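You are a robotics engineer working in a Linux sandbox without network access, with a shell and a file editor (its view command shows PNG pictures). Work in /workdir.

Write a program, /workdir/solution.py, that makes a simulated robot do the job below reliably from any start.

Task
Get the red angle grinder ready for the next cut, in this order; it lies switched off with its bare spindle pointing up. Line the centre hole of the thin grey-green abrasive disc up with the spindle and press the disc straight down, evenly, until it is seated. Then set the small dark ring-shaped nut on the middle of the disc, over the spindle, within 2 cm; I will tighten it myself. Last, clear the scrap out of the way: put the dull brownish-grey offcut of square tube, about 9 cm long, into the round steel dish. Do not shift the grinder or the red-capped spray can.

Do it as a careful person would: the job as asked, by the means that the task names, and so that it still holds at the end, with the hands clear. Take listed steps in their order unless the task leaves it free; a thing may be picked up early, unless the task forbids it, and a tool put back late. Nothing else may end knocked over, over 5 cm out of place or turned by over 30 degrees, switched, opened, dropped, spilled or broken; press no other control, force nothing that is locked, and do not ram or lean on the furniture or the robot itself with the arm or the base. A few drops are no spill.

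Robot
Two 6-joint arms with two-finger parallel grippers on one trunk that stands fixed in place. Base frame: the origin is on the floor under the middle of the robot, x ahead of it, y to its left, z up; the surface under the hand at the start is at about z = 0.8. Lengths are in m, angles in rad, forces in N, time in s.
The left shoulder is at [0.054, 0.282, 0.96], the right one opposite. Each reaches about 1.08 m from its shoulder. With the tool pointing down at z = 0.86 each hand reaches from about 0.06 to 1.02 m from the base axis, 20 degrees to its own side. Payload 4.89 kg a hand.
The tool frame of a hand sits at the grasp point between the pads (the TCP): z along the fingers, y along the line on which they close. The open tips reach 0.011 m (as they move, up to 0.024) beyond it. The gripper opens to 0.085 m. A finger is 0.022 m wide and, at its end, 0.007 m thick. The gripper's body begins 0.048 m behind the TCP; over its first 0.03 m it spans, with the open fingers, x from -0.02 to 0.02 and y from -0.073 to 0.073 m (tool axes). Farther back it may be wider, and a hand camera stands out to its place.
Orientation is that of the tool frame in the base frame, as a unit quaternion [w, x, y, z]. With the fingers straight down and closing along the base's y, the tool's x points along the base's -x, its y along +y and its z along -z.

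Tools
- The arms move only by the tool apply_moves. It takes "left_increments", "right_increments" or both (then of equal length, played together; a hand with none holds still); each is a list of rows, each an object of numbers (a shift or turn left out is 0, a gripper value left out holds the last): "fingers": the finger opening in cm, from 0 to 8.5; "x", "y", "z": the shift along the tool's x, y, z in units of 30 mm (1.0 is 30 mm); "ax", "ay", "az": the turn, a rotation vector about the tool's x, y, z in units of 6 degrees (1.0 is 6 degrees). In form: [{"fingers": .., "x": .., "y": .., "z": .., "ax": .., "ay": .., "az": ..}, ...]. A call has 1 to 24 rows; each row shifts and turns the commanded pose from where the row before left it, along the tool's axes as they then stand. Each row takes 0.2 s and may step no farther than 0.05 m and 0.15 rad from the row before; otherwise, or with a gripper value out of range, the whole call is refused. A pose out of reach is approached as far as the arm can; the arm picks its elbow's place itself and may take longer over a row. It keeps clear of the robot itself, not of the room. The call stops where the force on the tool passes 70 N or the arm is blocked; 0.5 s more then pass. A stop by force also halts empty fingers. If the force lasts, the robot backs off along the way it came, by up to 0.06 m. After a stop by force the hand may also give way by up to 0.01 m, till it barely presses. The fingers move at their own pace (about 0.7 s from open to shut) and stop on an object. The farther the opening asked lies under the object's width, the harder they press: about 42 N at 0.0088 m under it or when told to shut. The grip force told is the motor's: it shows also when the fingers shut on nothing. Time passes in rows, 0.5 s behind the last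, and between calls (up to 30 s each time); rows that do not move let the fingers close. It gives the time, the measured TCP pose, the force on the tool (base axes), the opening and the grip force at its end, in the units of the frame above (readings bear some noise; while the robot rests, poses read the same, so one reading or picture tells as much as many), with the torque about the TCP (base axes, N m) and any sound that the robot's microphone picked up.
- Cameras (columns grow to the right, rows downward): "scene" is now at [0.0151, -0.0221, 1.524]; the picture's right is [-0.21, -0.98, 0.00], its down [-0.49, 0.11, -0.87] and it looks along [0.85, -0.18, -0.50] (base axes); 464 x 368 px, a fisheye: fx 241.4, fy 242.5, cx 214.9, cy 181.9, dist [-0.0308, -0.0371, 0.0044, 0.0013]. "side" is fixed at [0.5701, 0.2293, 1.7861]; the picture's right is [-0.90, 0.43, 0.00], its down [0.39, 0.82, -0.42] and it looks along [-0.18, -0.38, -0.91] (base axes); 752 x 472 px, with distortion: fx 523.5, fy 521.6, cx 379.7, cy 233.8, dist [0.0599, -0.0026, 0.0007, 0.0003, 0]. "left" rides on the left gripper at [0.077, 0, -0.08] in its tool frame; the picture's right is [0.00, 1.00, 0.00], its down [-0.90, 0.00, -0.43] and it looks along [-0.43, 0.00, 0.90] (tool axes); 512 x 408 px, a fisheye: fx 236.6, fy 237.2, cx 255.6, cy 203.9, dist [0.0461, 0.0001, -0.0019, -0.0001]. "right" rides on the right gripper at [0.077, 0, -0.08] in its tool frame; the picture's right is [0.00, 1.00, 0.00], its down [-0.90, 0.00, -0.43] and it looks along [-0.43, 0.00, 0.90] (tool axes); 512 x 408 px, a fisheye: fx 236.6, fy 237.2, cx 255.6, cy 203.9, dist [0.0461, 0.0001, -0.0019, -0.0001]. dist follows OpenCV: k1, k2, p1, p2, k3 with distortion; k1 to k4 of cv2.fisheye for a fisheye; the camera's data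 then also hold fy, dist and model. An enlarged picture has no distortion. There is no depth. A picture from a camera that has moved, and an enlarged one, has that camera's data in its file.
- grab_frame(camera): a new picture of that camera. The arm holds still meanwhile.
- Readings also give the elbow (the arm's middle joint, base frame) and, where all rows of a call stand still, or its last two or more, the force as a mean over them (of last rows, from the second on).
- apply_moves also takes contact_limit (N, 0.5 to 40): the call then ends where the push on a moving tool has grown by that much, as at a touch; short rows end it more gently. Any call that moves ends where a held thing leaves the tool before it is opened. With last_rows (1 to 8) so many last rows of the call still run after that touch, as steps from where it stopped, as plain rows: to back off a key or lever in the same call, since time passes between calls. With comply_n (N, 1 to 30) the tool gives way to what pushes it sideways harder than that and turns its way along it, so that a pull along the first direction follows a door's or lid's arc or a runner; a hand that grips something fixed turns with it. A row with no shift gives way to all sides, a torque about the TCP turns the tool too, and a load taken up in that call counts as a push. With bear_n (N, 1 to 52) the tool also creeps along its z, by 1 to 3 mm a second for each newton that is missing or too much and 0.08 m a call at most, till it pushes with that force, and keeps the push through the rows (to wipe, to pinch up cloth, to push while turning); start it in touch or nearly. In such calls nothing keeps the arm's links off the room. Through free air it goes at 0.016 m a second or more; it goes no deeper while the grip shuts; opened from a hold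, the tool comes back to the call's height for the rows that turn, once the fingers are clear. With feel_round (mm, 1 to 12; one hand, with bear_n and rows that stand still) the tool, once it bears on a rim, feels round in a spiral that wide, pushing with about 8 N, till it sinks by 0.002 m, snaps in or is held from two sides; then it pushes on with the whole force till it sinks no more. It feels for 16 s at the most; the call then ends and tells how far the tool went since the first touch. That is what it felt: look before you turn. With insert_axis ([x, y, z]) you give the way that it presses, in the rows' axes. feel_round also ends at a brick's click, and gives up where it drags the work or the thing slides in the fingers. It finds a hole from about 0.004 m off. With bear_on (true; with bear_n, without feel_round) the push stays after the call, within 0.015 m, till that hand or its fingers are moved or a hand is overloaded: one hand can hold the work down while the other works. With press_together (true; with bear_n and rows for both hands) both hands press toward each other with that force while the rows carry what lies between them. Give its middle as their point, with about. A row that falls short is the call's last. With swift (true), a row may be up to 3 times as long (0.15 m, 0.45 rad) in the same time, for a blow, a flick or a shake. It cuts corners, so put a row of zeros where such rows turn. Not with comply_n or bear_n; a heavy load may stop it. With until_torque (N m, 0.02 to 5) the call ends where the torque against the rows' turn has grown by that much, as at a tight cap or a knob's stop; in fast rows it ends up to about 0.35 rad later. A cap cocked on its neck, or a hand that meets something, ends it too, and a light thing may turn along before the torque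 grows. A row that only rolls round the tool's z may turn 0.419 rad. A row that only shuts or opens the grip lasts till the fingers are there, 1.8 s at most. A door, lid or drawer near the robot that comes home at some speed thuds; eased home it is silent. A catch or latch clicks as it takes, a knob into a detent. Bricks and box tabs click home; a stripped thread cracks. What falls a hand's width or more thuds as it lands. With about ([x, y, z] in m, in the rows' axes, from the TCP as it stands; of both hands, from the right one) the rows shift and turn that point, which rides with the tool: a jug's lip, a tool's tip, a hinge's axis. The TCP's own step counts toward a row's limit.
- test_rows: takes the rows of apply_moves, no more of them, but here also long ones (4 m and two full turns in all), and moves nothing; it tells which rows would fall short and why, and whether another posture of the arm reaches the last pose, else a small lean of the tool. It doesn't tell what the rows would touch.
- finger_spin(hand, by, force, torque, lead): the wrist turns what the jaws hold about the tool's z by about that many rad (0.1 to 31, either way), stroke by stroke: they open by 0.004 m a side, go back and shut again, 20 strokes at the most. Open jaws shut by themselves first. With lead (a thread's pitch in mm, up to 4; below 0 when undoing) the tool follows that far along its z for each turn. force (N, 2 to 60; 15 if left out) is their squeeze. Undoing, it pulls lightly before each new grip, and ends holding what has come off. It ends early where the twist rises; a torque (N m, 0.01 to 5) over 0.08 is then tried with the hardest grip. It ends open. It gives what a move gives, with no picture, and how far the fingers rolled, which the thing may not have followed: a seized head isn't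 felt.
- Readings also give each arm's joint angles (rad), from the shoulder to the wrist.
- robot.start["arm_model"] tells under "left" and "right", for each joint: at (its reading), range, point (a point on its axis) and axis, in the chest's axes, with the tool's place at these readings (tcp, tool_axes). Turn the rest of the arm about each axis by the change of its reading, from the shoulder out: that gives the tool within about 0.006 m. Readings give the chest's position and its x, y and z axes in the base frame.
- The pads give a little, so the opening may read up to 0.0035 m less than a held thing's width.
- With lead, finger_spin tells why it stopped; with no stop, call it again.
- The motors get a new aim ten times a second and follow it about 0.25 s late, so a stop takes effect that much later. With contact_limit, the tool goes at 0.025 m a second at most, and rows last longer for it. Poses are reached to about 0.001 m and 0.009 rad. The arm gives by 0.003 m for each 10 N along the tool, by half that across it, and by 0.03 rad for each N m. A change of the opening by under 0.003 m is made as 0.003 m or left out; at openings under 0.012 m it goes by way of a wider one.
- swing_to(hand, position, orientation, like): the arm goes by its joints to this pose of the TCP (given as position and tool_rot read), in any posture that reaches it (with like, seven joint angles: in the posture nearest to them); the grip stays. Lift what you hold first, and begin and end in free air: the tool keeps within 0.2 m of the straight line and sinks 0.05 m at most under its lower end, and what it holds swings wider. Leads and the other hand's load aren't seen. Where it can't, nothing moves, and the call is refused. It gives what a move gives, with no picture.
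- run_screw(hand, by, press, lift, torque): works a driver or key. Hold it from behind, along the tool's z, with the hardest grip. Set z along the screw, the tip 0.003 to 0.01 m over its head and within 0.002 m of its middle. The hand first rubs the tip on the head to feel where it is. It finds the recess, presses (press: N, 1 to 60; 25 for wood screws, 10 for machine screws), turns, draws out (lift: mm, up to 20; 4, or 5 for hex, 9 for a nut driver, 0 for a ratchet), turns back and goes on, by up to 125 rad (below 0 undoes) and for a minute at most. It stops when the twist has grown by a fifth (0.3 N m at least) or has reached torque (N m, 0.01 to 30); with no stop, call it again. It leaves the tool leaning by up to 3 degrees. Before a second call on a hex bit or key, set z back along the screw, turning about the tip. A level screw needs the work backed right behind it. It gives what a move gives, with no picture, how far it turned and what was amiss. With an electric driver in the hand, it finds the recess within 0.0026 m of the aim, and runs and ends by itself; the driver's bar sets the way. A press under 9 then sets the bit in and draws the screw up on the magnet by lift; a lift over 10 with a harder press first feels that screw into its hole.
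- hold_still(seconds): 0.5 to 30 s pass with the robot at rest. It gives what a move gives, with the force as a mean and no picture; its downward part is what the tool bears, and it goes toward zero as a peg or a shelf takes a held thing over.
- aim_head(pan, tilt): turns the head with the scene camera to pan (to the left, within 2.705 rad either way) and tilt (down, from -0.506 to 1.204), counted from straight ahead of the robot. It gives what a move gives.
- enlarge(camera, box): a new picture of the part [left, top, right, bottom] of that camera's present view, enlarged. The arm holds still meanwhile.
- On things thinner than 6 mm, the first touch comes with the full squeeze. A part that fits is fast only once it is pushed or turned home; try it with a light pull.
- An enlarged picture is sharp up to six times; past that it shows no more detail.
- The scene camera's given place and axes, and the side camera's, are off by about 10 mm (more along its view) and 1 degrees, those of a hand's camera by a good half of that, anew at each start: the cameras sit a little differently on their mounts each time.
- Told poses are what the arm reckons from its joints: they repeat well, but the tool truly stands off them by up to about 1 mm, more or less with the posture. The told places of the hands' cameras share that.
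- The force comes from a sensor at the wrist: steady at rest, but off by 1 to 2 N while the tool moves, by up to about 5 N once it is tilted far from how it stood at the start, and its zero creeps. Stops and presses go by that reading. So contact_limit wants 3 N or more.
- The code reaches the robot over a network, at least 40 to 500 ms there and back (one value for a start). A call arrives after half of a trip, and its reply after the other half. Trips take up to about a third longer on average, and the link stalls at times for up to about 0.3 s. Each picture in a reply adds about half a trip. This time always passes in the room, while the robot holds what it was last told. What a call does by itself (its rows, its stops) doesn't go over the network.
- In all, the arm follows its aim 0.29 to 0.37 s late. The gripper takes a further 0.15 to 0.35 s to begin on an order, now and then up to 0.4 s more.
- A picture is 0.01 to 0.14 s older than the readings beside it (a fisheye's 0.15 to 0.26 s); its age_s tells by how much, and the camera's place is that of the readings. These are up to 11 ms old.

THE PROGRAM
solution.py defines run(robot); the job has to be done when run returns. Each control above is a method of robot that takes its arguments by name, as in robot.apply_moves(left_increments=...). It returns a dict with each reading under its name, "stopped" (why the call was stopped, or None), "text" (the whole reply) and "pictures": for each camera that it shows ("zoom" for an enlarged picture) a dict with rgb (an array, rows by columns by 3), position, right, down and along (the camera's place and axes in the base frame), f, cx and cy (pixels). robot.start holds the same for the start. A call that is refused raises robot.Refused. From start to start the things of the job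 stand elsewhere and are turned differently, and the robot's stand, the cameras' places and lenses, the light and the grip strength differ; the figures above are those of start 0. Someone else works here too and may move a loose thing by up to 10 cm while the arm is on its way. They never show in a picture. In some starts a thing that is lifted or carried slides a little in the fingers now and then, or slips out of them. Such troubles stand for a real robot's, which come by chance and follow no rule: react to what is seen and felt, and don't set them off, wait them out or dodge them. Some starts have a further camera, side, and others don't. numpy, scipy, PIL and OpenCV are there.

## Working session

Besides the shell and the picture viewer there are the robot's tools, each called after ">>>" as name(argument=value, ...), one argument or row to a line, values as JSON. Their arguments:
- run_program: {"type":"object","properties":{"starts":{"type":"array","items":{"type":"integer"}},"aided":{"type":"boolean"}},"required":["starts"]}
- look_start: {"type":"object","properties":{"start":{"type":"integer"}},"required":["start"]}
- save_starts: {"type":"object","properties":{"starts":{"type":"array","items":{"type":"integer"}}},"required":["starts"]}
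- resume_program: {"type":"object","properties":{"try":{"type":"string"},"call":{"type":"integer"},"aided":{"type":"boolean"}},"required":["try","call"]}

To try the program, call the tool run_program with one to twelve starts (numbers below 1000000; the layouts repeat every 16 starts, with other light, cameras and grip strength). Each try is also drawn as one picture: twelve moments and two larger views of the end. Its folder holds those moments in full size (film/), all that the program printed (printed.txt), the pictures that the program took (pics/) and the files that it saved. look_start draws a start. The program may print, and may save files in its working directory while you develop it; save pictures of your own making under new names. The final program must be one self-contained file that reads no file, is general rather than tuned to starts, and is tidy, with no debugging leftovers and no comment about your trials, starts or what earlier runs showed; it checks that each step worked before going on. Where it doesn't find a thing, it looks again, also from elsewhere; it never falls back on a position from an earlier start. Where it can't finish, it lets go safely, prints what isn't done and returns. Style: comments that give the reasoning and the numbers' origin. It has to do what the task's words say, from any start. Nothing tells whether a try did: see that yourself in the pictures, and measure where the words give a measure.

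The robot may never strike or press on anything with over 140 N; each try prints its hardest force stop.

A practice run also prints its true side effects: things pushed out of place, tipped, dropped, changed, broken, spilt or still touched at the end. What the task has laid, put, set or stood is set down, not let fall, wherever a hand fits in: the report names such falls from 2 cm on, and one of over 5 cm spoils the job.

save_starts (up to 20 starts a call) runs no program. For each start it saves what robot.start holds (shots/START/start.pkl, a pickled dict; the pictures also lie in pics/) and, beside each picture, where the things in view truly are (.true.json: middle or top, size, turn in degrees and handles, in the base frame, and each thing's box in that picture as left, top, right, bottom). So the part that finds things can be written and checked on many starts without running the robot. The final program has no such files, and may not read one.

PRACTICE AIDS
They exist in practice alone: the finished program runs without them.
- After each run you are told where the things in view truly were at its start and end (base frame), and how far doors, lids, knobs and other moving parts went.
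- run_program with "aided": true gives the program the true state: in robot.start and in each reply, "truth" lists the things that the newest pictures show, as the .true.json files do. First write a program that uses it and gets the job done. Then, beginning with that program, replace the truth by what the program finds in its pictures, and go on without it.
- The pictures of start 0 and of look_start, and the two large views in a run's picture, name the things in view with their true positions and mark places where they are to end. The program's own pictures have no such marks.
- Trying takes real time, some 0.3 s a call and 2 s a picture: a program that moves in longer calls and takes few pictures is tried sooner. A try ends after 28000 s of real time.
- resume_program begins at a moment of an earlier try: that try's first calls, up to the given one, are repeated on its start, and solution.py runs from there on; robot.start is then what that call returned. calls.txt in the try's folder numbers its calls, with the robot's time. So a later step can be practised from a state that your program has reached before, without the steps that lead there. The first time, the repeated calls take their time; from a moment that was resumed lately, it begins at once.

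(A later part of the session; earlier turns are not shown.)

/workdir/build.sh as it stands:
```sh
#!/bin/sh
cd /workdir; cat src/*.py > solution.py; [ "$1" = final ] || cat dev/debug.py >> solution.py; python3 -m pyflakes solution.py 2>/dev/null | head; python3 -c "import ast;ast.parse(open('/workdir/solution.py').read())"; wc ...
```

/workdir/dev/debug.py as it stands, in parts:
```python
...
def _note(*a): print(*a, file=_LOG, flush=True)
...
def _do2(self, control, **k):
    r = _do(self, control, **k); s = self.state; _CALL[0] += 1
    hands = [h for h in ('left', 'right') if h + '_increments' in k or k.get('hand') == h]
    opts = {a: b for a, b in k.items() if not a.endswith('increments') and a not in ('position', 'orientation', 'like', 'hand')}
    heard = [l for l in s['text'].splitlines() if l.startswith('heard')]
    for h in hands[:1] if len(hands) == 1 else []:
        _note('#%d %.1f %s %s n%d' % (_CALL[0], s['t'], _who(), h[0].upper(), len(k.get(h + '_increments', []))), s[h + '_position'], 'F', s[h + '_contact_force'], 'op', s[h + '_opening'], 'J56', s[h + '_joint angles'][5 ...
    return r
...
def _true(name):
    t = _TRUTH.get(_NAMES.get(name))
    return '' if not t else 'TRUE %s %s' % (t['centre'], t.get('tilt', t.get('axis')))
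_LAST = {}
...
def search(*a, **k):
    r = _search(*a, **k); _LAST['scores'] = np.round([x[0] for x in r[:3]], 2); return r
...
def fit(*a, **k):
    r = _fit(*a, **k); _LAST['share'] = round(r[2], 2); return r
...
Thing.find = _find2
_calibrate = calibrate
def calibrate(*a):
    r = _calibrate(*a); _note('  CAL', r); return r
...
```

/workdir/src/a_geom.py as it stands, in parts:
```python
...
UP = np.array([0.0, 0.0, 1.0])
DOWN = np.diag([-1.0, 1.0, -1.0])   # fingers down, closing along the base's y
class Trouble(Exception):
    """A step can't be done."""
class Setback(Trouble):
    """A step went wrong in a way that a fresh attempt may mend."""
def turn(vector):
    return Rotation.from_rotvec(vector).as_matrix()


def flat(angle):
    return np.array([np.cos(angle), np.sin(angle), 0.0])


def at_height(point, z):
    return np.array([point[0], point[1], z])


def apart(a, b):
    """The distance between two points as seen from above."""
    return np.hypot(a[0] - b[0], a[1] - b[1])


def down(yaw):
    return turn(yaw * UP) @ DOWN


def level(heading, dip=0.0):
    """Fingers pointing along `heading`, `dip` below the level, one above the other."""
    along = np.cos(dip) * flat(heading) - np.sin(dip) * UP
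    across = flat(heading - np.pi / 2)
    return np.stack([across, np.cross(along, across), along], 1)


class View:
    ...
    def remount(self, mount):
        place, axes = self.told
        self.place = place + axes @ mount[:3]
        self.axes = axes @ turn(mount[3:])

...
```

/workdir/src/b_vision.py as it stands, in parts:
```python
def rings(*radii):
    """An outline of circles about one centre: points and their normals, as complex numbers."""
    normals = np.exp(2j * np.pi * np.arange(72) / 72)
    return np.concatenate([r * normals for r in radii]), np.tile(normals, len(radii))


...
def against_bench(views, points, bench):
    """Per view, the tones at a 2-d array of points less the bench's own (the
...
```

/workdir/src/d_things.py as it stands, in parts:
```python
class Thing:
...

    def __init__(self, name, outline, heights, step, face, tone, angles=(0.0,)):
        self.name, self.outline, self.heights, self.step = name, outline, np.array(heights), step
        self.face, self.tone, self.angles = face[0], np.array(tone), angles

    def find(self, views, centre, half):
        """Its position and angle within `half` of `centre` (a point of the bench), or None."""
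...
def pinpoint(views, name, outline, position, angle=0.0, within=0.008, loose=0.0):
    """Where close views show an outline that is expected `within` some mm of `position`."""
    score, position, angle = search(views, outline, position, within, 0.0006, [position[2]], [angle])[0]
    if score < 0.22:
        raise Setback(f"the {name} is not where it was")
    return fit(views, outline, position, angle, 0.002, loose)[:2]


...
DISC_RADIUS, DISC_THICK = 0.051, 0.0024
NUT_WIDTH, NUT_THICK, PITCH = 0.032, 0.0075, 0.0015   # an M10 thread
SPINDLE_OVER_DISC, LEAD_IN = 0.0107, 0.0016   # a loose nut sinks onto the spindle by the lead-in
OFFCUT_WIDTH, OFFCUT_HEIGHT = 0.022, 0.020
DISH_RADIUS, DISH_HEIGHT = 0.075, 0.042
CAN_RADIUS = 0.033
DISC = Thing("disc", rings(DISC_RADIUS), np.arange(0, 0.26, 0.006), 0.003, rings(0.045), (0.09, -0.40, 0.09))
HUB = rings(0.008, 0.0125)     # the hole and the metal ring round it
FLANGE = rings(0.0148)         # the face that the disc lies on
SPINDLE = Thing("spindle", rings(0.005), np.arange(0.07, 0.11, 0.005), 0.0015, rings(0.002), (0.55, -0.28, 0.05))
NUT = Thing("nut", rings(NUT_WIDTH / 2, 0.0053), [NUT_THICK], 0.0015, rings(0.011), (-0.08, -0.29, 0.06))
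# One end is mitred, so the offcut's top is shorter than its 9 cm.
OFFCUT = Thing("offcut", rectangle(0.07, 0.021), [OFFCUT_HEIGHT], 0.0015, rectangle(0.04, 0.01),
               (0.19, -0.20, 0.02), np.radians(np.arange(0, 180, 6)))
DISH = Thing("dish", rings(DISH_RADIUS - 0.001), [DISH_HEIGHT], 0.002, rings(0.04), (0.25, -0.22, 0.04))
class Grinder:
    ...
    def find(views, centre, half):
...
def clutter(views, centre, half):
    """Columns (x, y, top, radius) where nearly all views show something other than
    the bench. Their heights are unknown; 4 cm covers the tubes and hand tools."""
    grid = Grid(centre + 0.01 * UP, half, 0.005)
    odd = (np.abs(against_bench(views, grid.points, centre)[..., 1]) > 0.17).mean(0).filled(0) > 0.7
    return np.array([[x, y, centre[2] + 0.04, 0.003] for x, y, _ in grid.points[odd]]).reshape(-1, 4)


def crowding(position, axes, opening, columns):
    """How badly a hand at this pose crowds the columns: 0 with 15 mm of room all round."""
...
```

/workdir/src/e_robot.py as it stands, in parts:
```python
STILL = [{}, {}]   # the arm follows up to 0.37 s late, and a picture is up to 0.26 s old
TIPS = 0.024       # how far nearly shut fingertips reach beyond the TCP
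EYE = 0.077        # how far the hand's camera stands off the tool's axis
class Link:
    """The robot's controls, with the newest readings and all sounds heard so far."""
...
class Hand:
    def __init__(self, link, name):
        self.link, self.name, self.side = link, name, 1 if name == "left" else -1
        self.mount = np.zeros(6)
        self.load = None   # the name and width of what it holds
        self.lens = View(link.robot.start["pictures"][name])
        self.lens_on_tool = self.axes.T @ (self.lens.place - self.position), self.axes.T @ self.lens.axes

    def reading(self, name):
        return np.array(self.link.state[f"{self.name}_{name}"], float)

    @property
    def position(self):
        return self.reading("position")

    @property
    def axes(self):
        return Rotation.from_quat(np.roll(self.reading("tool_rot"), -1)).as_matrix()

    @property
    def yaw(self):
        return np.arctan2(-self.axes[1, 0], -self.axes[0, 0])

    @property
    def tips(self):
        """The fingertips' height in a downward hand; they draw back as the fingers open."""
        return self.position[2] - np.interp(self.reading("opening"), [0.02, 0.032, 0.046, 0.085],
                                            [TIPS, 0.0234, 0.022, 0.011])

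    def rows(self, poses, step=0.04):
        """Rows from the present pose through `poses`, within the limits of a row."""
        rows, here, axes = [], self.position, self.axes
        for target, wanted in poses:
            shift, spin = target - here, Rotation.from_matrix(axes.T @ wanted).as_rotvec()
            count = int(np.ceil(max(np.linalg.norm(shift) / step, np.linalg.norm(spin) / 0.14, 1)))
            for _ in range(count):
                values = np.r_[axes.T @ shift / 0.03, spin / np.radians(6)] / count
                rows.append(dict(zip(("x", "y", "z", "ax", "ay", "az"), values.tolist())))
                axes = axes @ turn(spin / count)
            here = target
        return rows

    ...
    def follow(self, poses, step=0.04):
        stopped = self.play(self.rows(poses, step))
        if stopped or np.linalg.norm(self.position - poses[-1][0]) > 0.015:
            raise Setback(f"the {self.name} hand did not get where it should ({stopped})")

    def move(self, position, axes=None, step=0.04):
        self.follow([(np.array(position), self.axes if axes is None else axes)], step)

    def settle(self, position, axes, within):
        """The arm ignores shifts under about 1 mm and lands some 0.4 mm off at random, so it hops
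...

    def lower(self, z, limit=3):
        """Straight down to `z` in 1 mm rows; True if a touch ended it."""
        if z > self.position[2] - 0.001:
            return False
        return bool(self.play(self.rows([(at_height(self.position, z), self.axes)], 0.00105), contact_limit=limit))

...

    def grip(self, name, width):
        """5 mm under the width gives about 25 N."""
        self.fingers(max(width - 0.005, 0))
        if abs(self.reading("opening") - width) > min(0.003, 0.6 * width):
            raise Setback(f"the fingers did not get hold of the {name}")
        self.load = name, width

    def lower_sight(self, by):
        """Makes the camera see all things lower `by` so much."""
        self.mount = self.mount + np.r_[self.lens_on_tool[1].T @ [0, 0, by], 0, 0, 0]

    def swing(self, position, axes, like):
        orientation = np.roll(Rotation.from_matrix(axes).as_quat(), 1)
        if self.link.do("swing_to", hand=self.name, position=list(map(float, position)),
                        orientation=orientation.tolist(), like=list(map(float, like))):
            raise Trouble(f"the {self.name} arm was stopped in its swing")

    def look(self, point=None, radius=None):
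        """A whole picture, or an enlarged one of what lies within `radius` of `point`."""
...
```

```bash
cd /workdir; cat > src/f_task.py <<'E'


RIGHT_SHOULDER = np.array([0.054, -0.282, 0.96])
# With the wrist flipped upward like this, a level right hand can work 8 cm over the bench.
WRIST_UP = [0.2, 0.3, 0.0, 2.0, 0.7, -1.0, 1.57]
DIP = np.radians(3)   # lifts the level hand's wrist by 15 mm, over the dish's rim
PINCH = DISC_RADIUS + TIPS - 0.0125   # 12.5 mm of disc between the pads, 5 mm short of the can
ROLL = np.radians(21)   # a row of pure roll may turn 0.419 rad
WOUND_UP = 2.69   # from this angle, 14 such rows fit into the wrist's range of 3.05 either way


class Job:
    def __init__(self, robot):
        self.link = Link(robot)
        self.left, self.right = self.hands = Hand(self.link, "left"), Hand(self.link, "right")
        self.bench = 0.8
        self.high = self.bench + 0.3      # from this height on, a hand passes over everything
        self.columns = np.zeros((0, 4))   # what must not be touched: x, y, top, radius
        self.seen = {}                    # the position and angle at which each thing was seen last
        self.overview, self.views = [], []
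        self.spindle = self.flange = None
        self.hub = None                   # the middle of the disc's top, once it is on the spindle
        self.nut_taken = False

    # Looking

    def survey(self):
        views = {hand: [] for hand in self.hands}
        # Two overviews, then looks turned about each axis, which the calibration needs.
        for x, height, lean in ((0.68, 0.45, [0, 0, 0]), (0.44, 0.42, [0, 0, 0]), (0.52, 0.32, [0, 0, 1.3]),
                                (0.52, 0.32, [0, 0.35, 0]), (0.52, 0.32, [0, 0, -1.3]),
                                (0.52, 0.32, [0.35, 0, 0]), (0.52, 0.32, [-0.35, 0, 0])):
            self.link.play({hand: hand.rows([([x, 0.19 * hand.side, self.bench + height], turn(lean) @ DOWN)]) + STILL
                            for hand in self.hands})
            for hand in self.hands:
                views[hand].append(hand.look())
        heights = {}
        for hand in self.hands:
            hand.mount, heights[hand] = calibrate(views[hand], np.array([0.5, 0.19 * hand.side, self.bench]))
        self.bench = np.mean(list(heights.values()))
        for hand in self.hands:
            hand.lower_sight(heights[hand] - self.bench)
            for view in views[hand]:
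                view.remount(hand.mount)

        self.overview = [views[hand][k] for k in range(4) for hand in self.hands]
        for thing in (DISC, Grinder, NUT, OFFCUT, DISH):
            # The disc lies so high that only the overviews show it whole.
            found = thing.find(self.overview[:4] if thing is DISC else self.overview,
                               np.array([0.55, 0.0, self.bench]), 0.4)
            if found:
                self.seen[thing] = found
        disc, _ = self.seen.get(DISC) or self.seek(self.right, DISC)
        self.spindle, to_body = self.seen.get(Grinder) or self.seek(self.left, Grinder)
        self.high = max(disc[2], self.spindle[2]) + 0.085   # a level hand reaches 0.073 down
        body = [self.spindle + far * flat(to_body) - 0.018 * UP for far in np.arange(0, 0.26, 0.025)]
        self.columns = np.array([[*disc, CAN_RADIUS], [*self.spindle, 0.005],
                                 [*(self.spindle - SPINDLE_OVER_DISC * UP), DISC_RADIUS]]
                                + [[*place, 0.035] for place in body])

    def seek(self, hand, thing):
        """Looks for a thing where it was seen last, then from all over the hand's side of the bench."""
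        spots = [[x, y * hand.side] for y in (0.0, 0.28) for x in (0.42, 0.66)]
        self.rise(hand)
        for spot in ([self.seen[thing][0]] if thing in self.seen else []) + spots:
            centre, self.views = at_height(spot, self.bench), []
            for ahead, aside in ((0.03, 0.06), (0.12, 0.0), (0.03, -0.06)):
                eye = centre + [ahead, aside, 0.42 if thing is DISC else 0.3]
                hand.play(hand.rows([(eye, DOWN)]) + STILL)
                self.views.append(hand.look())
            found = thing.find(self.views, centre, 0.22)
            if found:
                self.seen[thing] = found
                return found
        raise Trouble(f"the {thing.name} is nowhere to be seen")

    def close_views(self, radius):
        """The spindle from both sides, which gives heights, and last from straight above."""
        views = []
        for aside in (0.07, -0.07, 0.0):
            self.travel(self.left, self.spindle + [EYE, aside, 0.09], 0)
            views.append(self.left.look(self.spindle - 0.005 * UP, radius))
        return views

    # Moving

    def rise(self, hand):
        if hand.position[2] < self.high - 0.005:
            hand.move(at_height(hand.position, self.high))

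    def travel(self, hand, target, yaw, step=0.04):
        """Takes a downward hand to `target`: low, or over the can where that is in the way."""
        low = max(target[2], hand.position[2])
        for z in (low, max(low, self.high)):
            way = list(zip(np.linspace(at_height(hand.position, z), at_height(target, z), 9),
                           map(down, np.linspace(hand.yaw, yaw, 9))))
            if not any(crowding(*pose, hand.reading("opening"), self.columns) for pose in way):
                break
        hand.follow(way[::4] + [(target, down(yaw))], step)

    def park(self, hand):
        self.rise(hand)
        place = np.array([0.52, 0.3 * hand.side, self.high + 0.03])
        if hand.points_down:
            self.travel(hand, place, 0)
        else:
            hand.move(place, level(np.radians(35)))

    def set_right_wrist(self, downward):
        """The right hand changes its posture high up, as it strays by up to 0.2 m on the way."""
        right = self.right
        if right.points_down != downward:
            right.move([0.55, -0.28, self.high + 0.135])
            if downward:
                right.swing(right.position, DOWN, self.link.robot.start["right_joint angles"])
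            else:
                right.swing(right.position, level(np.radians(35)), WRIST_UP)

    def heading_to(self, point):
        """The heading at which the level right hand has most room at the rim of a disc at `point`.
        From 40 degrees beyond the bearing from the shoulder on, the wrist nears its singular posture."""
        bearing = np.arctan2(*(point - RIGHT_SHOULDER)[1::-1])
        columns = clutter(self.overview, at_height(point, self.bench), 0.36)
        columns = columns[np.linalg.norm(columns[:, :2] - point[:2], axis=1) > 0.07]

        def cost(beyond):
            axes = level(bearing + beyond, DIP)
            return crowding(point - PINCH * axes[:, 2], axes, 0.016, columns) + 3 * abs(beyond - np.radians(25))
        return bearing + min(np.radians(np.arange(10, 41, 5)), key=cost)

    def pick(self, hand, thing, position, angle, yaws, offset=np.zeros(3)):
        """Takes a thing whose top is at `position` and whose middle lies `offset` from that.
        It is looked at again and again on the way down, since someone may move it."""
        floor, opening = position[2] - thing.heights[0], thing.width + 0.014
        columns = clutter(self.views, at_height(position, self.bench), 0.12)
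        local = (columns[:, :2] - (position + offset)[:2]) @ turn(angle * UP)[:2, :2]
        own = (np.abs(local) < np.array([thing.length, thing.width]) / 2 + 0.007).all(1)
        columns = np.r_[columns[~own], self.columns]
        low = at_height(position + offset, floor + TIPS)
        yaw = min(yaws, key=lambda yaw: crowding(low, down(yaw), opening, columns) + 0.1 * abs(yaw))

        def look_again():
            return pinpoint([hand.look(position, 0.6 * thing.length)], thing.name, thing.outline, position, angle)

        hand.fingers(opening)
        self.travel(hand, low + 0.1 * UP, yaw)
        for above in (0.02, 0.008):
            position, angle = look_again()
            hand.move(position + offset + (TIPS + above) * UP, down(yaw), 0.02)
        on_bench = abs(floor - self.bench) < 0.005
        if hand.lower(floor + TIPS - (0.008 if on_bench else 0)):
            error = floor - hand.tips
            if abs(error) > 0.004:
                fingers = [at_height(hand.position + side * opening / 2 * hand.axes[:, 1], hand.tips) for side in (-1, 1)]
                self.columns = np.r_[self.columns, [[*finger, 0.005] for finger in fingers]]
                raise Setback(f"the fingers met something beside the {thing.name}")
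            # The fingers feel the bench's height better than the cameras see it, and put these right.
            self.bench, floor, position = self.bench - error, floor - error, position - error * UP
            for each in self.hands:
                each.lower_sight(error)
        hand.move(at_height(hand.position, floor + TIPS + 0.001), down(yaw))
        position, angle = look_again()
        hand.grip(thing.name, thing.width, position)

    # The disc

    @property
    def seated(self):
        """The disc snaps onto the flange, and pops when it comes off again."""
        return re.findall("snap|pop", " ".join(self.link.sounds))[-1:] == ["snap"]

    def take_disc(self):
        left, right = self.hands
        disc, _ = self.seen.get(DISC) or self.seek(left, DISC)
        del self.seen[DISC]   # a further attempt has to look for it anew
        self.travel(left, disc + [0.06, 0.17, 0.17], 0)
        axes = level(self.heading_to(disc))
        self.set_right_wrist(downward=False)
        right.fingers(0.02)
        waiting = disc - (PINCH + 0.04) * axes[:, 2]
        right.follow([(at_height(waiting, self.high), axes), (waiting, axes)])
        disc, _ = pinpoint([left.look(disc, 0.07)], "disc", DISC.outline, disc, loose=0.001)
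        right.move(disc - PINCH * axes[:, 2], axes, 0.01)
        right.grip("disc", DISC_THICK, disc + DISC_THICK / 2 * UP)
        right.move(at_height(right.position, self.high), axes, 0.015)

    def put_disc_on_spindle(self):
        left, right = self.hands
        axes = level(self.heading_to(self.flange), DIP)
        aside = self.spindle + [EYE, 0.18, 0.1]
        self.travel(left, aside, 0)
        hover = self.spindle + 0.015 * UP - PINCH * axes[:, 2]
        right.follow([(at_height(hover, self.high), axes), (hover, axes)], 0.02)
        left.move(self.spindle + [EYE, 0, 0.1], DOWN)   # its camera looks straight through the hole
        right.held, _ = pinpoint([left.look(right.held, 0.075)], "disc", DISC.outline, right.held, within=0.02, loose=0.002)
        # The hole has 3 mm of play on the spindle, but only 1 mm on the boss at its foot.
        for height, play in ((right.held[2], 0.0012), (self.flange[2] + 0.007, 0.0006)):
            if right.lower(right.position[2] + height - right.held[2]):
                raise Setback("the disc has caught on the spindle")
            for _ in range(4):
                right.held, _ = pinpoint([left.look(right.held, 0.02)], "disc", HUB, right.held)
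                if apart(right.held, self.flange) < play:
                    break
                right.settle(right.position + at_height(self.flange - right.held, 0), axes, 0.8 * play)
        right.lower(right.position[2] + self.flange[2] + DISC_THICK / 2 - right.held[2])
        right.fingers(0.016)
        self.hub = self.flange + DISC_THICK * UP
        right.move(right.position - 0.025 * axes[:, 2], axes, 0.005)
        left.move(aside, DOWN)
        self.park(right)

    def press_disc(self, opening, force, slide=np.zeros(3)):
        """Two fingertips, one each side of the spindle, press the disc down evenly."""
        left = self.left
        left.fingers(opening)
        above = self.hub + (TIPS + 0.007) * UP
        self.travel(left, above + 0.03 * UP, 0)
        left.move(above, DOWN, 0.01)
        left.settle(above, DOWN, 0.001)
        if not left.lower(above[2] - 0.013, 4):
            raise Setback("the fingers do not feel the disc")
        self.hub = at_height(self.hub, left.tips)
        left.play([{}] * 3, bear_n=force)
        if not self.seated and np.linalg.norm(slide) > 0.0004:
            # A disc that rides on the boss is slid to the middle, and 1 mm on, under a light push.
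            beyond = left.position + slide * (1 + 0.001 / np.linalg.norm(slide))
            left.play(left.rows([(beyond, left.axes)], 0.0005) + [{}] * 3, bear_n=6)
        left.move(above + 0.03 * UP, DOWN, 0.01)

    def fit_disc(self):
        if self.hub is None:
            if not self.right.load:
                views = self.close_views(0.02)
                self.spindle, _ = pinpoint(views, "spindle", SPINDLE.outline, self.spindle, loose=0.004)
                self.flange = fit(views[-1:], FLANGE, self.spindle - (SPINDLE_OVER_DISC + DISC_THICK) * UP, span=0.0015)[0]
                self.take_disc()
            self.put_disc_on_spindle()
        # The push starts light, as from about 20 N on it could shift the grinder.
        for force in (8, 10, 13, 16):
            self.travel(self.left, self.spindle + [EYE, 0, 0.09], 0)
            view = self.left.look(self.hub, 0.02)
            self.hub, _ = pinpoint([view], "disc", HUB, self.hub)
            top, _ = pinpoint([view], "spindle", SPINDLE.outline, self.spindle)
            self.press_disc(0.02, force, at_height(top - self.hub, 0))
            if self.seated:
                return
        raise Trouble("the disc does not snap onto its seat")

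    # The nut

    def nut_on_disc(self):
        """Where the nut's top is, if it lies on the disc or sits on the spindle."""
        views = self.close_views(0.06)
        heights = self.hub[2] + NUT_THICK + np.arange(0, 0.012, 0.002)
        score, nut, _ = search(views, rings(NUT.width / 2), self.hub, 0.04, 0.0008, heights)[0]
        return fit(views, NUT.outline, nut, 0, 0.002, 0.003)[0] if score > 0.25 else None

    def brake(self):
        """The spindle would turn along with the nut, so a fingertip bears lightly on the disc's rim."""
        right = self.right
        axes = level(self.heading_to(self.hub), DIP)
        right.fingers(0)
        rest = self.hub + 0.012 * UP - 0.066 * axes[:, 2]
        right.follow([(at_height(rest, self.high), axes), (rest + 0.015 * UP, axes)])
        right.move(rest + 0.005 * UP, axes)
        right.play(STILL)
        free = right.reading("contact_force")[2]
        if not right.lower(rest[2] - 0.006):
            raise Setback("the right hand does not feel the disc")
        right.play([{}] * 5, bear_n=float(max(free + 2.5, 1)), bear_on=True, insert_axis=(right.axes.T @ -UP).tolist())

    def put_nut_on_spindle(self):
        """Gives where the nut's top then is."""
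        left = self.left
        yaw = np.radians(140)
        axes = down(yaw)
        hover = self.hub + (SPINDLE_OVER_DISC + TIPS + 0.02) * UP
        self.travel(left, hover + 0.13 * flat(yaw), yaw, 0.03)
        self.brake()
        views = []
        for away in (EYE, 0.02):
            left.move(hover + away * flat(yaw), axes, 0.02)
            views.append(left.look(self.hub, 0.02))
        self.hub = at_height(pinpoint(views, "disc", HUB, self.hub, loose=0.002)[0], self.hub[2])
        resting = self.hub + (SPINDLE_OVER_DISC + NUT_THICK) * UP   # the nut's top when it sits on the spindle's
        left.move(left.position + resting + 0.004 * UP - left.held, axes, 0.01)
        # The bore takes the spindle only from within about 0.7 mm; the depth reached tells.
        for ahead, aside in ((0, 0), (0, 0), (0.0007, 0), (-0.0007, 0), (0, 0.0007), (0, -0.0007), (0, 0)):
            left.move(at_height(left.position, left.position[2] + resting[2] + 0.003 - left.held[2]), axes)
            nut, _ = pinpoint([left.look(left.held, 0.022)], "nut", NUT.outline, left.held, loose=0.002)
            # The height felt at the bench holds, unless the nut has slid in the fingers.
            left.held = nut if abs(nut[2] - left.held[2]) > 0.0012 else at_height(nut, left.held[2])
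            left.settle(left.position + resting + 0.003 * UP + axes @ [ahead, aside, 0] - left.held, axes, 0.0003)
            left.lower(left.position[2] - 0.007)
            if left.held[2] < resting[2] - LEAD_IN / 2:
                break
        return left.held

    def run_nut_down(self, nut):
        """The thread holds the nut 9 mm off the disc. It is spun down till it just lies on it, and left loose."""
        left = self.left
        stroke = [{"az": ROLL / np.radians(6), "z": PITCH * ROLL / (2 * np.pi) / 0.03}] * 14
        heights, stopped = [], False
        while len(heights) < 4 or heights[-4] - heights[-1] > 0.001:
            left.fingers(0.04)
            # Looks from opposite sides give the nut's place on the wrist's true axis.
            views = [left.look(nut, 0.022)]
            left.roll(np.pi * np.sign(-left.wrist))
            views.append(left.look(nut, 0.022))
            nut, _ = pinpoint(views, "nut", NUT.outline, nut, loose=0.003)
            heights.append(nut[2])
            if stopped and nut[2] - self.hub[2] < NUT_THICK + 0.0015:
                return
            left.roll(WOUND_UP - left.wrist)
            left.settle(nut + (TIPS - 0.0058) * UP, down(left.yaw), 0.0005)
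            left.grip("nut", NUT.width, nut)
            left.load = None   # it is fast on the spindle, and must never be lifted
            # The free thread takes 0.03 N m, so twice that more is the touch of the disc.
            stopped = left.play(stroke, until_torque=0.06)
        raise Setback("the nut does not go down the thread")

    def fit_nut(self):
        left = self.left
        nut = self.nut_on_disc() if self.nut_taken and not left.load else None
        if nut is not None and apart(nut, self.hub) < 0.004:
            self.travel(left, self.spindle + [0, 0.13, 0.06], 0)
            self.brake()
            self.travel(left, nut + (TIPS + 0.02) * UP, np.radians(140))
            left.fingers(0.04)
            left.move(nut + (TIPS - 0.004) * UP, step=0.01)
        else:
            if not left.load:
                nut = self.seek(left, NUT)[0] if nut is None else nut
                self.pick(left, NUT, nut, 0, np.radians(np.arange(-90, 136, 15)))
                self.nut_taken = True
            nut = self.put_nut_on_spindle()
        self.run_nut_down(nut)
        self.withdraw()
        if not self.seated:
            self.press_disc(0.04, 10)
        nut = self.nut_on_disc()
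        if nut is None or apart(nut, self.hub) > 0.004 or nut[2] - self.hub[2] > NUT_THICK + 0.002 or not self.seated:
            raise Setback("the nut does not lie on the seated disc")
        self.park(left)

    # The offcut

    def offcut_offset(self, position, angle):
        """The offcut's middle lies 1 cm from that of its top, toward the mitred end."""
        def warmth(way):
            beyond = at_height(position, self.bench) + np.linspace(0.044, 0.054, 8)[None, :, None] * way
            return np.ma.median(against_bench(self.views, beyond, at_height(position, self.bench))[..., 1])
        return 0.0105 * min(flat(angle), -flat(angle), key=warmth)

    def clear_offcut(self):
        right = self.right
        self.set_right_wrist(downward=True)
        dish, _ = self.seek(right, DISH)
        if not right.load:
            position, angle = self.seek(right, OFFCUT)
            yaws = [yaw for yaw in angle + np.pi * np.arange(-2, 3) if abs(yaw) < 2.3]
            self.pick(right, OFFCUT, position, angle, yaws, self.offcut_offset(position, angle))
        yaw = right.yaw
        self.travel(right, dish + (TIPS + 0.025) * UP, yaw, 0.03)
        dish, _ = pinpoint([right.look(dish, 0.1)], "dish", DISH.outline, dish)
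        right.move(dish + (TIPS + 0.008) * UP, down(yaw), 0.01)
        if right.lower(self.bench + TIPS + 0.018, step=0.004) or not right.lower(self.bench + TIPS - 0.004):
            raise Setback("the offcut does not come to rest on the dish's floor")
        top = right.held
        right.fingers(OFFCUT.width + 0.012)
        right.move(right.position + 0.1 * UP, step=0.02)
        view = right.look(dish, 0.1)
        pinpoint([view], "dish", DISH.outline, dish)
        pinpoint([view], "offcut", OFFCUT.outline, top, yaw, within=0.02)
        self.park(right)

    # Setbacks

    def withdraw(self):
        """Takes both hands up and away; the left one first, as it may stand over the right one."""
        left, right = self.hands
        for hand in self.hands:
            if not hand.load and hand.points_down and hand.position[2] < self.high - 0.005:
                hand.fingers(max(hand.reading("opening"), 0.04))
        self.park(left)
        if not right.points_down and not right.load and right.position[2] < self.high - 0.005:
            right.move(right.position + 0.002 * UP - 0.03 * right.axes[:, 2], step=0.005)
        self.park(right)

    def persist(self, step):
        for _ in range(5):
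            try:
                return step()
            except Setback as setback:
                print(f"Trying again: {setback}.")
                self.withdraw()
        raise Trouble("it went wrong time after time")


def run(robot):
    job = Job(robot)
    for step in (job.survey, job.fit_disc, job.fit_nut, job.clear_offcut):
        job.persist(step)
E
python3 - <<'E'
s=open('/workdir/src/e_robot.py').read()
s=s.replace('''        self.load = None   # the name and width of what it holds
''','''        self.load = None   # the name and width of what it holds
        self.in_hand = np.zeros(3)
''')
s=s.replace('''    @property
    def tips(self):''','''    @property
    def wrist(self):
        return self.reading("joint angles")[-1]

    @property
    def points_down(self):
        return self.axes[2, 2] < -0.7

    @property
    def held(self):
        """The middle of the top of what it holds; it rides with the hand."""
        return self.position + self.axes @ self.in_hand

    @held.setter
    def held(self, point):
        self.in_hand = self.axes.T @ (point - self.position)

    @property
    def tips(self):''')
s=s.replace('''    def lower(self, z, limit=3):
        """Straight down to `z` in 1 mm rows; True if a touch ended it."""''','''    def roll(self, angle):
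        """Turns the wrist's last joint by `angle`; its sense is opposite to the tool's z."""
        count = int(np.ceil(abs(angle) / 0.4))
        if count:
            self.play([{"az": float(-angle / count / np.radians(6))}] * count)

    def lower(self, z, limit=3, step=0.00105):
        """Straight down to `z` in short rows; True if a touch ended it."""''').replace("self.axes)], 0.00105), contact","self.axes)], step), contact")
s=s.replace("def grip(self, name, width):","def grip(self, name, width, top):").replace("        self.load = name, width\n","        self.load, self.held = (name, width), top\n")
s=s.replace('''            shift, spin = target - here, Rotation.from_matrix(axes.T @ wanted).as_rotvec()
            count = int(np.ceil(max(np.linalg.norm(shift) / step, np.linalg.norm(spin) / 0.14, 1)))''','''            shift, spin = target - here, Rotation.from_matrix(axes.T @ wanted).as_rotvec()
            count = int(np.ceil(max(np.linalg.norm(shift) / step, np.linalg.norm(spin) / 0.14, 1)))''')
open('/workdir/src/e_robot.py','w').write(s)
s=open('/workdir/src/d_things.py').read()
s=s.replace('''        self.face, self.tone, self.angles = face[0], np.array(tone), angles
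''','''        self.face, self.tone, self.angles = face[0], np.array(tone), angles
        self.length, self.width = size
''').replace("face, tone, angles=(0.0,)):","face, tone, angles=(0.0,), size=(0.0, 0.0)):")
s=s.replace("NUT_WIDTH, NUT_THICK, PITCH = 0.032, 0.0075, 0.0015","NUT_THICK, PITCH = 0.0075, 0.0015").replace("OFFCUT_WIDTH, OFFCUT_HEIGHT = 0.022, 0.020\n","").replace("[OFFCUT_HEIGHT]","[0.02]")
s=s.replace("rings(NUT_WIDTH / 2, 0.0053), [NUT_THICK], 0.0015, rings(0.011), (-0.08, -0.29, 0.06))","rings(0.016, 0.0053), [NUT_THICK], 0.0015, rings(0.011), (-0.08, -0.29, 0.06),\n            size=(0.032, 0.032))")
s=s.replace("np.radians(np.arange(0, 180, 6)))","np.radians(np.arange(0, 180, 6)), size=(0.092, 0.022))")
open('/workdir/src/d_things.py','w').write(s)
s=open('/workdir/dev/debug.py').read()
s=s.replace("opts or '', (r or '')[:90], heard or '')","opts or '', (r or '')[:90], heard or '', *(['RF', s['right_contact_force'][2], s['right_position'][2]] if 'until_torque' in k else []))")
s=s.replace("_calibrate = calibrate","""_nod = Job.nut_on_disc
def _nod2(self):
    r = _nod(self); _note('  NOD', r, 'hub', self.hub, _LAST.get('scores'), _true('nut')); return r
Job.nut_on_disc = _nod2
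_calibrate = calibrate""")
open('/workdir/dev/debug.py','w').write(s)
E
./build.sh
```

```text
1031 solution.py
```

>>> run_program(
  starts=[1],
  aided=true,
)

```text
start 1: the program ran to its end; ended at 630 s after 404 calls; force stops 0; side effects: none; picture: runs/018_start1/film.png
truly, at the start (base frame, m): grinder spindle middle [0.492, 0.125, 0.875], turned to -0.0 degrees (shut 0.0, open 360.0); knurled flange nut middle [0.55, -0.01, 0.804], turned 90.0 degrees; spare abrasive disc middle [0.67, -0.15, 1.0], turned 90.0 degrees; dull tube offcut middle [0.4, -0.064, 0.81], turned 90.0 degrees; steel parts dish middle [0.38, -0.25, 0.821], turned 90.0 degrees; lid middle [0.67, -0.15, 0.973], turned 90.0 degrees; spindle lock button middle [0.524, 0.123, 0.842], slid to -0.0 (shut 0.0, open 0.004); angle grinder middle [0.371, 0.131, 0.834], turned -3.0 degrees; grinder switch middle [0.394, 0.163, 0.83], slid to 0.0 (shut 0.0, open 0.013); spray can middle [0.67, -0.15, 0.889], turned 90.0 degrees; tape measure middle [0.521, -0.268, 0.818], turned 113.0 degrees; earth clamp middle [0.727, -0.435, 0.909], turned 96.0 degrees
truly, at the end (base frame, m): grinder spindle middle [0.493, 0.128, 0.875], turned to -355.8 degrees (shut 0.0, open 360.0); knurled flange nut middle [0.493, 0.128, 0.882], turned -104.0 degrees; spare abrasive disc middle [0.493, 0.128, 0.877], turned 140.0 degrees; dull tube offcut middle [0.4, -0.064, 0.81], turned 90.0 degrees; steel parts dish middle [0.38, -0.25, 0.821], turned 90.0 degrees; lid middle [0.67, -0.15, 0.973], turned 90.0 degrees; tape measure middle [0.521, -0.268, 0.818], turned 113.0 degrees; marked wedge middle [0.665, 0.269, 0.838], turned 152.0 degrees; spray can middle [0.67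, -0.15, 0.889], turned 90.0 degrees; spindle lock button middle [0.524, 0.13, 0.842], slid to -0.0 (shut 0.0, open 0.004); earth clamp middle [0.727, -0.435, 0.909], turned 96.0 degrees; earth clamp lever middle [0.733, -0.483, 0.926], turned to -0.3 degrees (shut -4.0, open 36.0); grinder switch middle [0.392, 0.16, 0.832], slid to -0.0 (shut 0.0, open 0.013); wrist strap middle [0.494, -0.156, 0.803]; angle grinder middle [0.371, 0.125, 0.834], turned 2.0 degrees; combination square middle [0.416, -0.51, 0.809], turned 164.0 degrees
truly, parts that move: grinder spindle turns from 0 (shut) to 360 (open) degrees: -0 at the start, -365.1 to 0.6 on the way, -355.8 at the end; spindle lock button slides from 0 (shut) to 4 (open) mm: -0 at the start, -0 to -0 on the way, -0 at the end; grinder switch slides from 0 (shut) to 13 (open) mm: 0 at the start, 0 to 0 on the way, -0 at the end; earth clamp lever turns from -4 (shut) to 36 (open) degrees: -0.3 at the start, -0.3 to -0.3 on the way, -0.3 at the end; tape lock slides from 0 (shut) to 12 (open) mm: 0 at the start, 0 to 0 on the way, 0 at the end; tape hook slides from 0 (shut) to 1000 (open) mm: -0 at the start, -0 to -0 on the way, -0 at the end; mains switch turns from 0 (shut) to 90 (open) degrees: 90 at the start, 90 to 90 on the way, 90 at the end; long tube tail turns from -30 (shut) to 90 (open) degrees: -0 at the start, -0 to -0 on the way, -0 at the end
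Trying again: the nut has slipped out of the fingers.
Trying again: the nut does not go down the thread.
Trying again: the nut does not go down the thread.
Trying again: the right hand does not feel the disc.
Trying again: the nut does not go down the thread.
Traceback (most recent call last):
  File "solution.py", line 1029, in run
    _run(_Spy(robot))
    ~~~~^^^^^^^^^^^^^
  File "solution.py", line 954, in run
    job.persist(step)
    ~~~~~~~~~~~^^^^^^
  File "solution.py", line 948, in persist
    raise Trouble("it went wrong time after time")
<run_path>.Trouble: it went wrong time after time
```

```bash
cd /workdir; ls; wc -l src/*.py dev/*.py; cat build.sh; cat src/a_geom.py src/e_robot.py
```

```text
build.sh
dev
mont.py
pics
runs
shots
solution.py
src
start0
summ.py
  103 src/a_geom.py
  125 src/b_vision.py
   70 src/c_cal.py
   94 src/d_things.py
  159 src/e_robot.py
  403 src/f_task.py
   80 dev/base.py
   27 dev/common.py
   77 dev/debug.py
   12 dev/e10.py
   19 dev/e11.py
   42 dev/e2.py
   27 dev/e3.py
   38 dev/e4.py
   20 dev/e5.py
   16 dev/e6.py
   22 dev/e7.py
   28 dev/e8.py
   35 dev/e9.py
   10 dev/kin.py
    9 dev/t_cache.py
   69 dev/t_cal.py
   10 dev/t_det.py
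   23 dev/t_map.py
    6 dev/view.py
   11 dev/vv.py
 1535 total
#!/bin/sh
cd /workdir; cat src/*.py > solution.py; [ "$1" = final ] || cat dev/debug.py >> solution.py; python3 -m pyflakes solution.py 2>/dev/null | head; python3 -c "import ast;ast.parse(open('/workdir/solution.py').read())"; wc -l solution.py
import re

import cv2
import numpy as np
from scipy.optimize import least_squares
from scipy.spatial.transform import Rotation

UP = np.array([0.0, 0.0, 1.0])
DOWN = np.diag([-1.0, 1.0, -1.0])   # fingers down, closing along the base's y


class Trouble(Exception):
    """A step can't be done."""


class Setback(Trouble):
    """A step went wrong in a way that a fresh attempt may mend."""


def turn(vector):
    return Rotation.from_rotvec(vector).as_matrix()


def flat(angle):
    return np.array([np.cos(angle), np.sin(angle), 0.0])


def at_height(point, z):
    return np.array([point[0], point[1], z])


def apart(a, b):
    """The distance between two points as seen from above."""
    return np.hypot(a[0] - b[0], a[1] - b[1])


def down(yaw):
    return turn(yaw * UP) @ DOWN


def level(heading, dip=0.0):
    """Fingers pointing along `heading`, `dip` below the level, one above the other."""
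    along = np.cos(dip) * flat(heading) - np.sin(dip) * UP
    across = flat(heading - np.pi / 2)
    return np.stack([across, np.cross(along, across), along], 1)


class View:
    """A picture with its camera. `mount` (shift and turn in the camera's own
    axes) is what has to be added to the told place to get the true one."""

    def __init__(self, picture, mount=None):
        self.picture = picture
        self.rgb = np.asarray(picture["rgb"], np.float32)
        self.focal = np.array([picture["f"], picture.get("fy", picture["f"])])
        self.middle = np.array([picture["cx"], picture["cy"]])
        self.dist = picture["dist"] if picture.get("model") == "fisheye" else None
        axes = np.array([picture["right"], picture["down"], picture["along"]]).T
        self.told = np.array(picture["position"]), Rotation.from_matrix(axes).as_matrix()
        self.remount(np.zeros(6) if mount is None else mount)

    def remount(self, mount):
        place, axes = self.told
        self.place = place + axes @ mount[:3]
        self.axes = axes @ turn(mount[3:])

    def pixels(self, points):
        local = (np.asarray(points) - self.place) @ self.axes
        if self.dist is None:
            scale = 1 / np.maximum(local[..., 2], 1e-6)
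        else:
            radius = np.maximum(np.hypot(local[..., 0], local[..., 1]), 1e-9)
            angle = np.arctan2(radius, local[..., 2])
            scale = angle * np.polyval([*self.dist[3::-1], 1.0], angle ** 2) / radius
        return local[..., :2] * scale[..., None] * self.focal + self.middle

    def sample(self, points):
        """The colours at a 2-d array of points, and which of them are in view."""
        uv = self.pixels(points).astype(np.float32)
        rows, columns = self.rgb.shape[:2]
        seen = (uv >= 0).all(-1) & (uv[..., 0] <= columns - 1) & (uv[..., 1] <= rows - 1)
        if self.dist is not None:
            # A whole picture has a dark rim from 1.05 rad outward, and the open
            # fingers fill its lower part but for a strip between them.
            across, down = np.moveaxis((uv - self.middle) / self.focal, -1, 0)
            seen &= (np.hypot(across, down) < 1.05) & ((down < 0.1) | (np.abs(across) < 0.2) & (down < 0.5))
        colours = cv2.remap(self.rgb, uv[..., 0], uv[..., 1], cv2.INTER_CUBIC,
                            borderMode=cv2.BORDER_REPLICATE)
        return colours, seen


class Grid:
    """A level square of points; rows run along the base's x, columns along y."""

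    def __init__(self, centre, half, step):
        self.step = step
        count = int(round(half / step))
        self.corner = np.asarray(centre, float) - [count * step, count * step, 0]
        self.points = self.at(*np.mgrid[:2 * count + 1, :2 * count + 1])

    def at(self, row, column):
        row, column = np.asarray(row, float), np.asarray(column, float)
        return self.corner + self.step * np.stack([row, column, 0 * row], -1)


STILL = [{}, {}]   # the arm follows up to 0.37 s late, and a picture is up to 0.26 s old
TIPS = 0.024       # how far nearly shut fingertips reach beyond the TCP
EYE = 0.077        # how far the hand's camera stands off the tool's axis


class Link:
    """The robot's controls, with the newest readings and all sounds heard so far."""

    def __init__(self, robot):
        self.robot, self.state, self.sounds = robot, robot.start, []

    def do(self, control, **arguments):
        self.state = getattr(self.robot, control)(**arguments)
        self.sounds += [line for line in self.state["text"].splitlines() if line.startswith("heard")]
        return self.state["stopped"]

    def play(self, rows, **options):
        """Plays each hand's rows, however many. Gives why they were stopped, or None."""
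        count = max(map(len, rows.values()))
        for first in range(0, count, 24):
            parts = {hand.name + "_increments": (own + [{}] * count)[first:min(first + 24, count)]
                     for hand, own in rows.items()}
            stopped = self.do("apply_moves", **parts, **options)
            if stopped:
                return stopped
        return None


class Hand:
    def __init__(self, link, name):
        self.link, self.name, self.side = link, name, 1 if name == "left" else -1
        self.mount = np.zeros(6)
        self.load = None   # the name and width of what it holds
        self.in_hand = np.zeros(3)
        self.lens = View(link.robot.start["pictures"][name])
        self.lens_on_tool = self.axes.T @ (self.lens.place - self.position), self.axes.T @ self.lens.axes

    def reading(self, name):
        return np.array(self.link.state[f"{self.name}_{name}"], float)

    @property
    def position(self):
        return self.reading("position")

    @property
    def axes(self):
        return Rotation.from_quat(np.roll(self.reading("tool_rot"), -1)).as_matrix()

    @property
    def yaw(self):
        return np.arctan2(-self.axes[1, 0], -self.axes[0, 0])

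    @property
    def wrist(self):
        return self.reading("joint angles")[-1]

    @property
    def points_down(self):
        return self.axes[2, 2] < -0.7

    @property
    def held(self):
        """The middle of the top of what it holds; it rides with the hand."""
        return self.position + self.axes @ self.in_hand

    @held.setter
    def held(self, point):
        self.in_hand = self.axes.T @ (point - self.position)

    @property
    def tips(self):
        """The fingertips' height in a downward hand; they draw back as the fingers open."""
        return self.position[2] - np.interp(self.reading("opening"), [0.02, 0.032, 0.046, 0.085],
                                            [TIPS, 0.0234, 0.022, 0.011])

    def rows(self, poses, step=0.04):
        """Rows from the present pose through `poses`, within the limits of a row."""
        rows, here, axes = [], self.position, self.axes
        for target, wanted in poses:
            shift, spin = target - here, Rotation.from_matrix(axes.T @ wanted).as_rotvec()
            count = int(np.ceil(max(np.linalg.norm(shift) / step, np.linalg.norm(spin) / 0.14, 1)))
            for _ in range(count):
                values = np.r_[axes.T @ shift / 0.03, spin / np.radians(6)] / count
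                rows.append(dict(zip(("x", "y", "z", "ax", "ay", "az"), values.tolist())))
                axes = axes @ turn(spin / count)
            here = target
        return rows

    def play(self, rows, **options):
        stopped = self.link.play({self: rows}, **options)
        if self.load and abs(self.reading("opening") - self.load[1]) > min(0.004, 0.6 * self.load[1]):
            name, self.load = self.load[0], None
            raise Setback(f"the {name} has slipped out of the fingers")
        return stopped

    def follow(self, poses, step=0.04):
        stopped = self.play(self.rows(poses, step))
        if stopped or np.linalg.norm(self.position - poses[-1][0]) > 0.015:
            raise Setback(f"the {self.name} hand did not get where it should ({stopped})")

    def move(self, position, axes=None, step=0.04):
        self.follow([(np.array(position), self.axes if axes is None else axes)], step)

    def settle(self, position, axes, within):
        """The arm ignores shifts under about 1 mm and lands some 0.4 mm off at random, so it hops
        out and back till it lands well. Shrinking corrections average the random part out."""
        for hop in range(1, 9):
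            miss = position - self.position
            if np.hypot(*miss[:2]) < within and abs(miss[2]) < 0.001:
                return
            aim = self.position + miss / hop
            self.follow([(aim + [0, 0.002, 0.003], axes), (aim, axes)])

    def roll(self, angle):
        """Turns the wrist's last joint by `angle`; its sense is opposite to the tool's z."""
        count = int(np.ceil(abs(angle) / 0.4))
        if count:
            self.play([{"az": float(-angle / count / np.radians(6))}] * count)

    def lower(self, z, limit=3, step=0.00105):
        """Straight down to `z` in short rows; True if a touch ended it."""
        if z > self.position[2] - 0.001:
            return False
        return bool(self.play(self.rows([(at_height(self.position, z), self.axes)], step), contact_limit=limit))

    def fingers(self, opening):
        self.load = None
        self.play([{"fingers": 100 * opening}])

    def grip(self, name, width, top):
        """5 mm under the width gives about 25 N."""
        self.fingers(max(width - 0.005, 0))
        if abs(self.reading("opening") - width) > min(0.003, 0.6 * width):
            raise Setback(f"the fingers did not get hold of the {name}")
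        self.load, self.held = (name, width), top

    def lower_sight(self, by):
        """Makes the camera see all things lower `by` so much."""
        self.mount = self.mount + np.r_[self.lens_on_tool[1].T @ [0, 0, by], 0, 0, 0]

    def swing(self, position, axes, like):
        orientation = np.roll(Rotation.from_matrix(axes).as_quat(), 1)
        if self.link.do("swing_to", hand=self.name, position=list(map(float, position)),
                        orientation=orientation.tolist(), like=list(map(float, like))):
            raise Trouble(f"the {self.name} arm was stopped in its swing")

    def look(self, point=None, radius=None):
        """A whole picture, or an enlarged one of what lies within `radius` of `point`."""
        if point is None:
            return View(self.link.robot.grab_frame(camera=self.name)["pictures"][self.name], self.mount)
        self.lens.told = self.position + self.axes @ self.lens_on_tool[0], self.axes @ self.lens_on_tool[1]
        self.lens.remount(self.mount)
        # 43 pixels either way is the sixfold enlargement, the most that is sharp.
        half = np.clip(self.lens.focal[0] * radius / np.linalg.norm(point - self.lens.place), 43, 150)
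        middle = np.clip(self.lens.pixels(point), half, np.array(self.lens.rgb.shape[1::-1]) - half - 1)
        box = [int(value) for value in np.r_[middle - half, middle + half]]
        return View(self.link.robot.enlarge(camera=self.name, box=box)["pictures"]["zoom"], self.mount)
```

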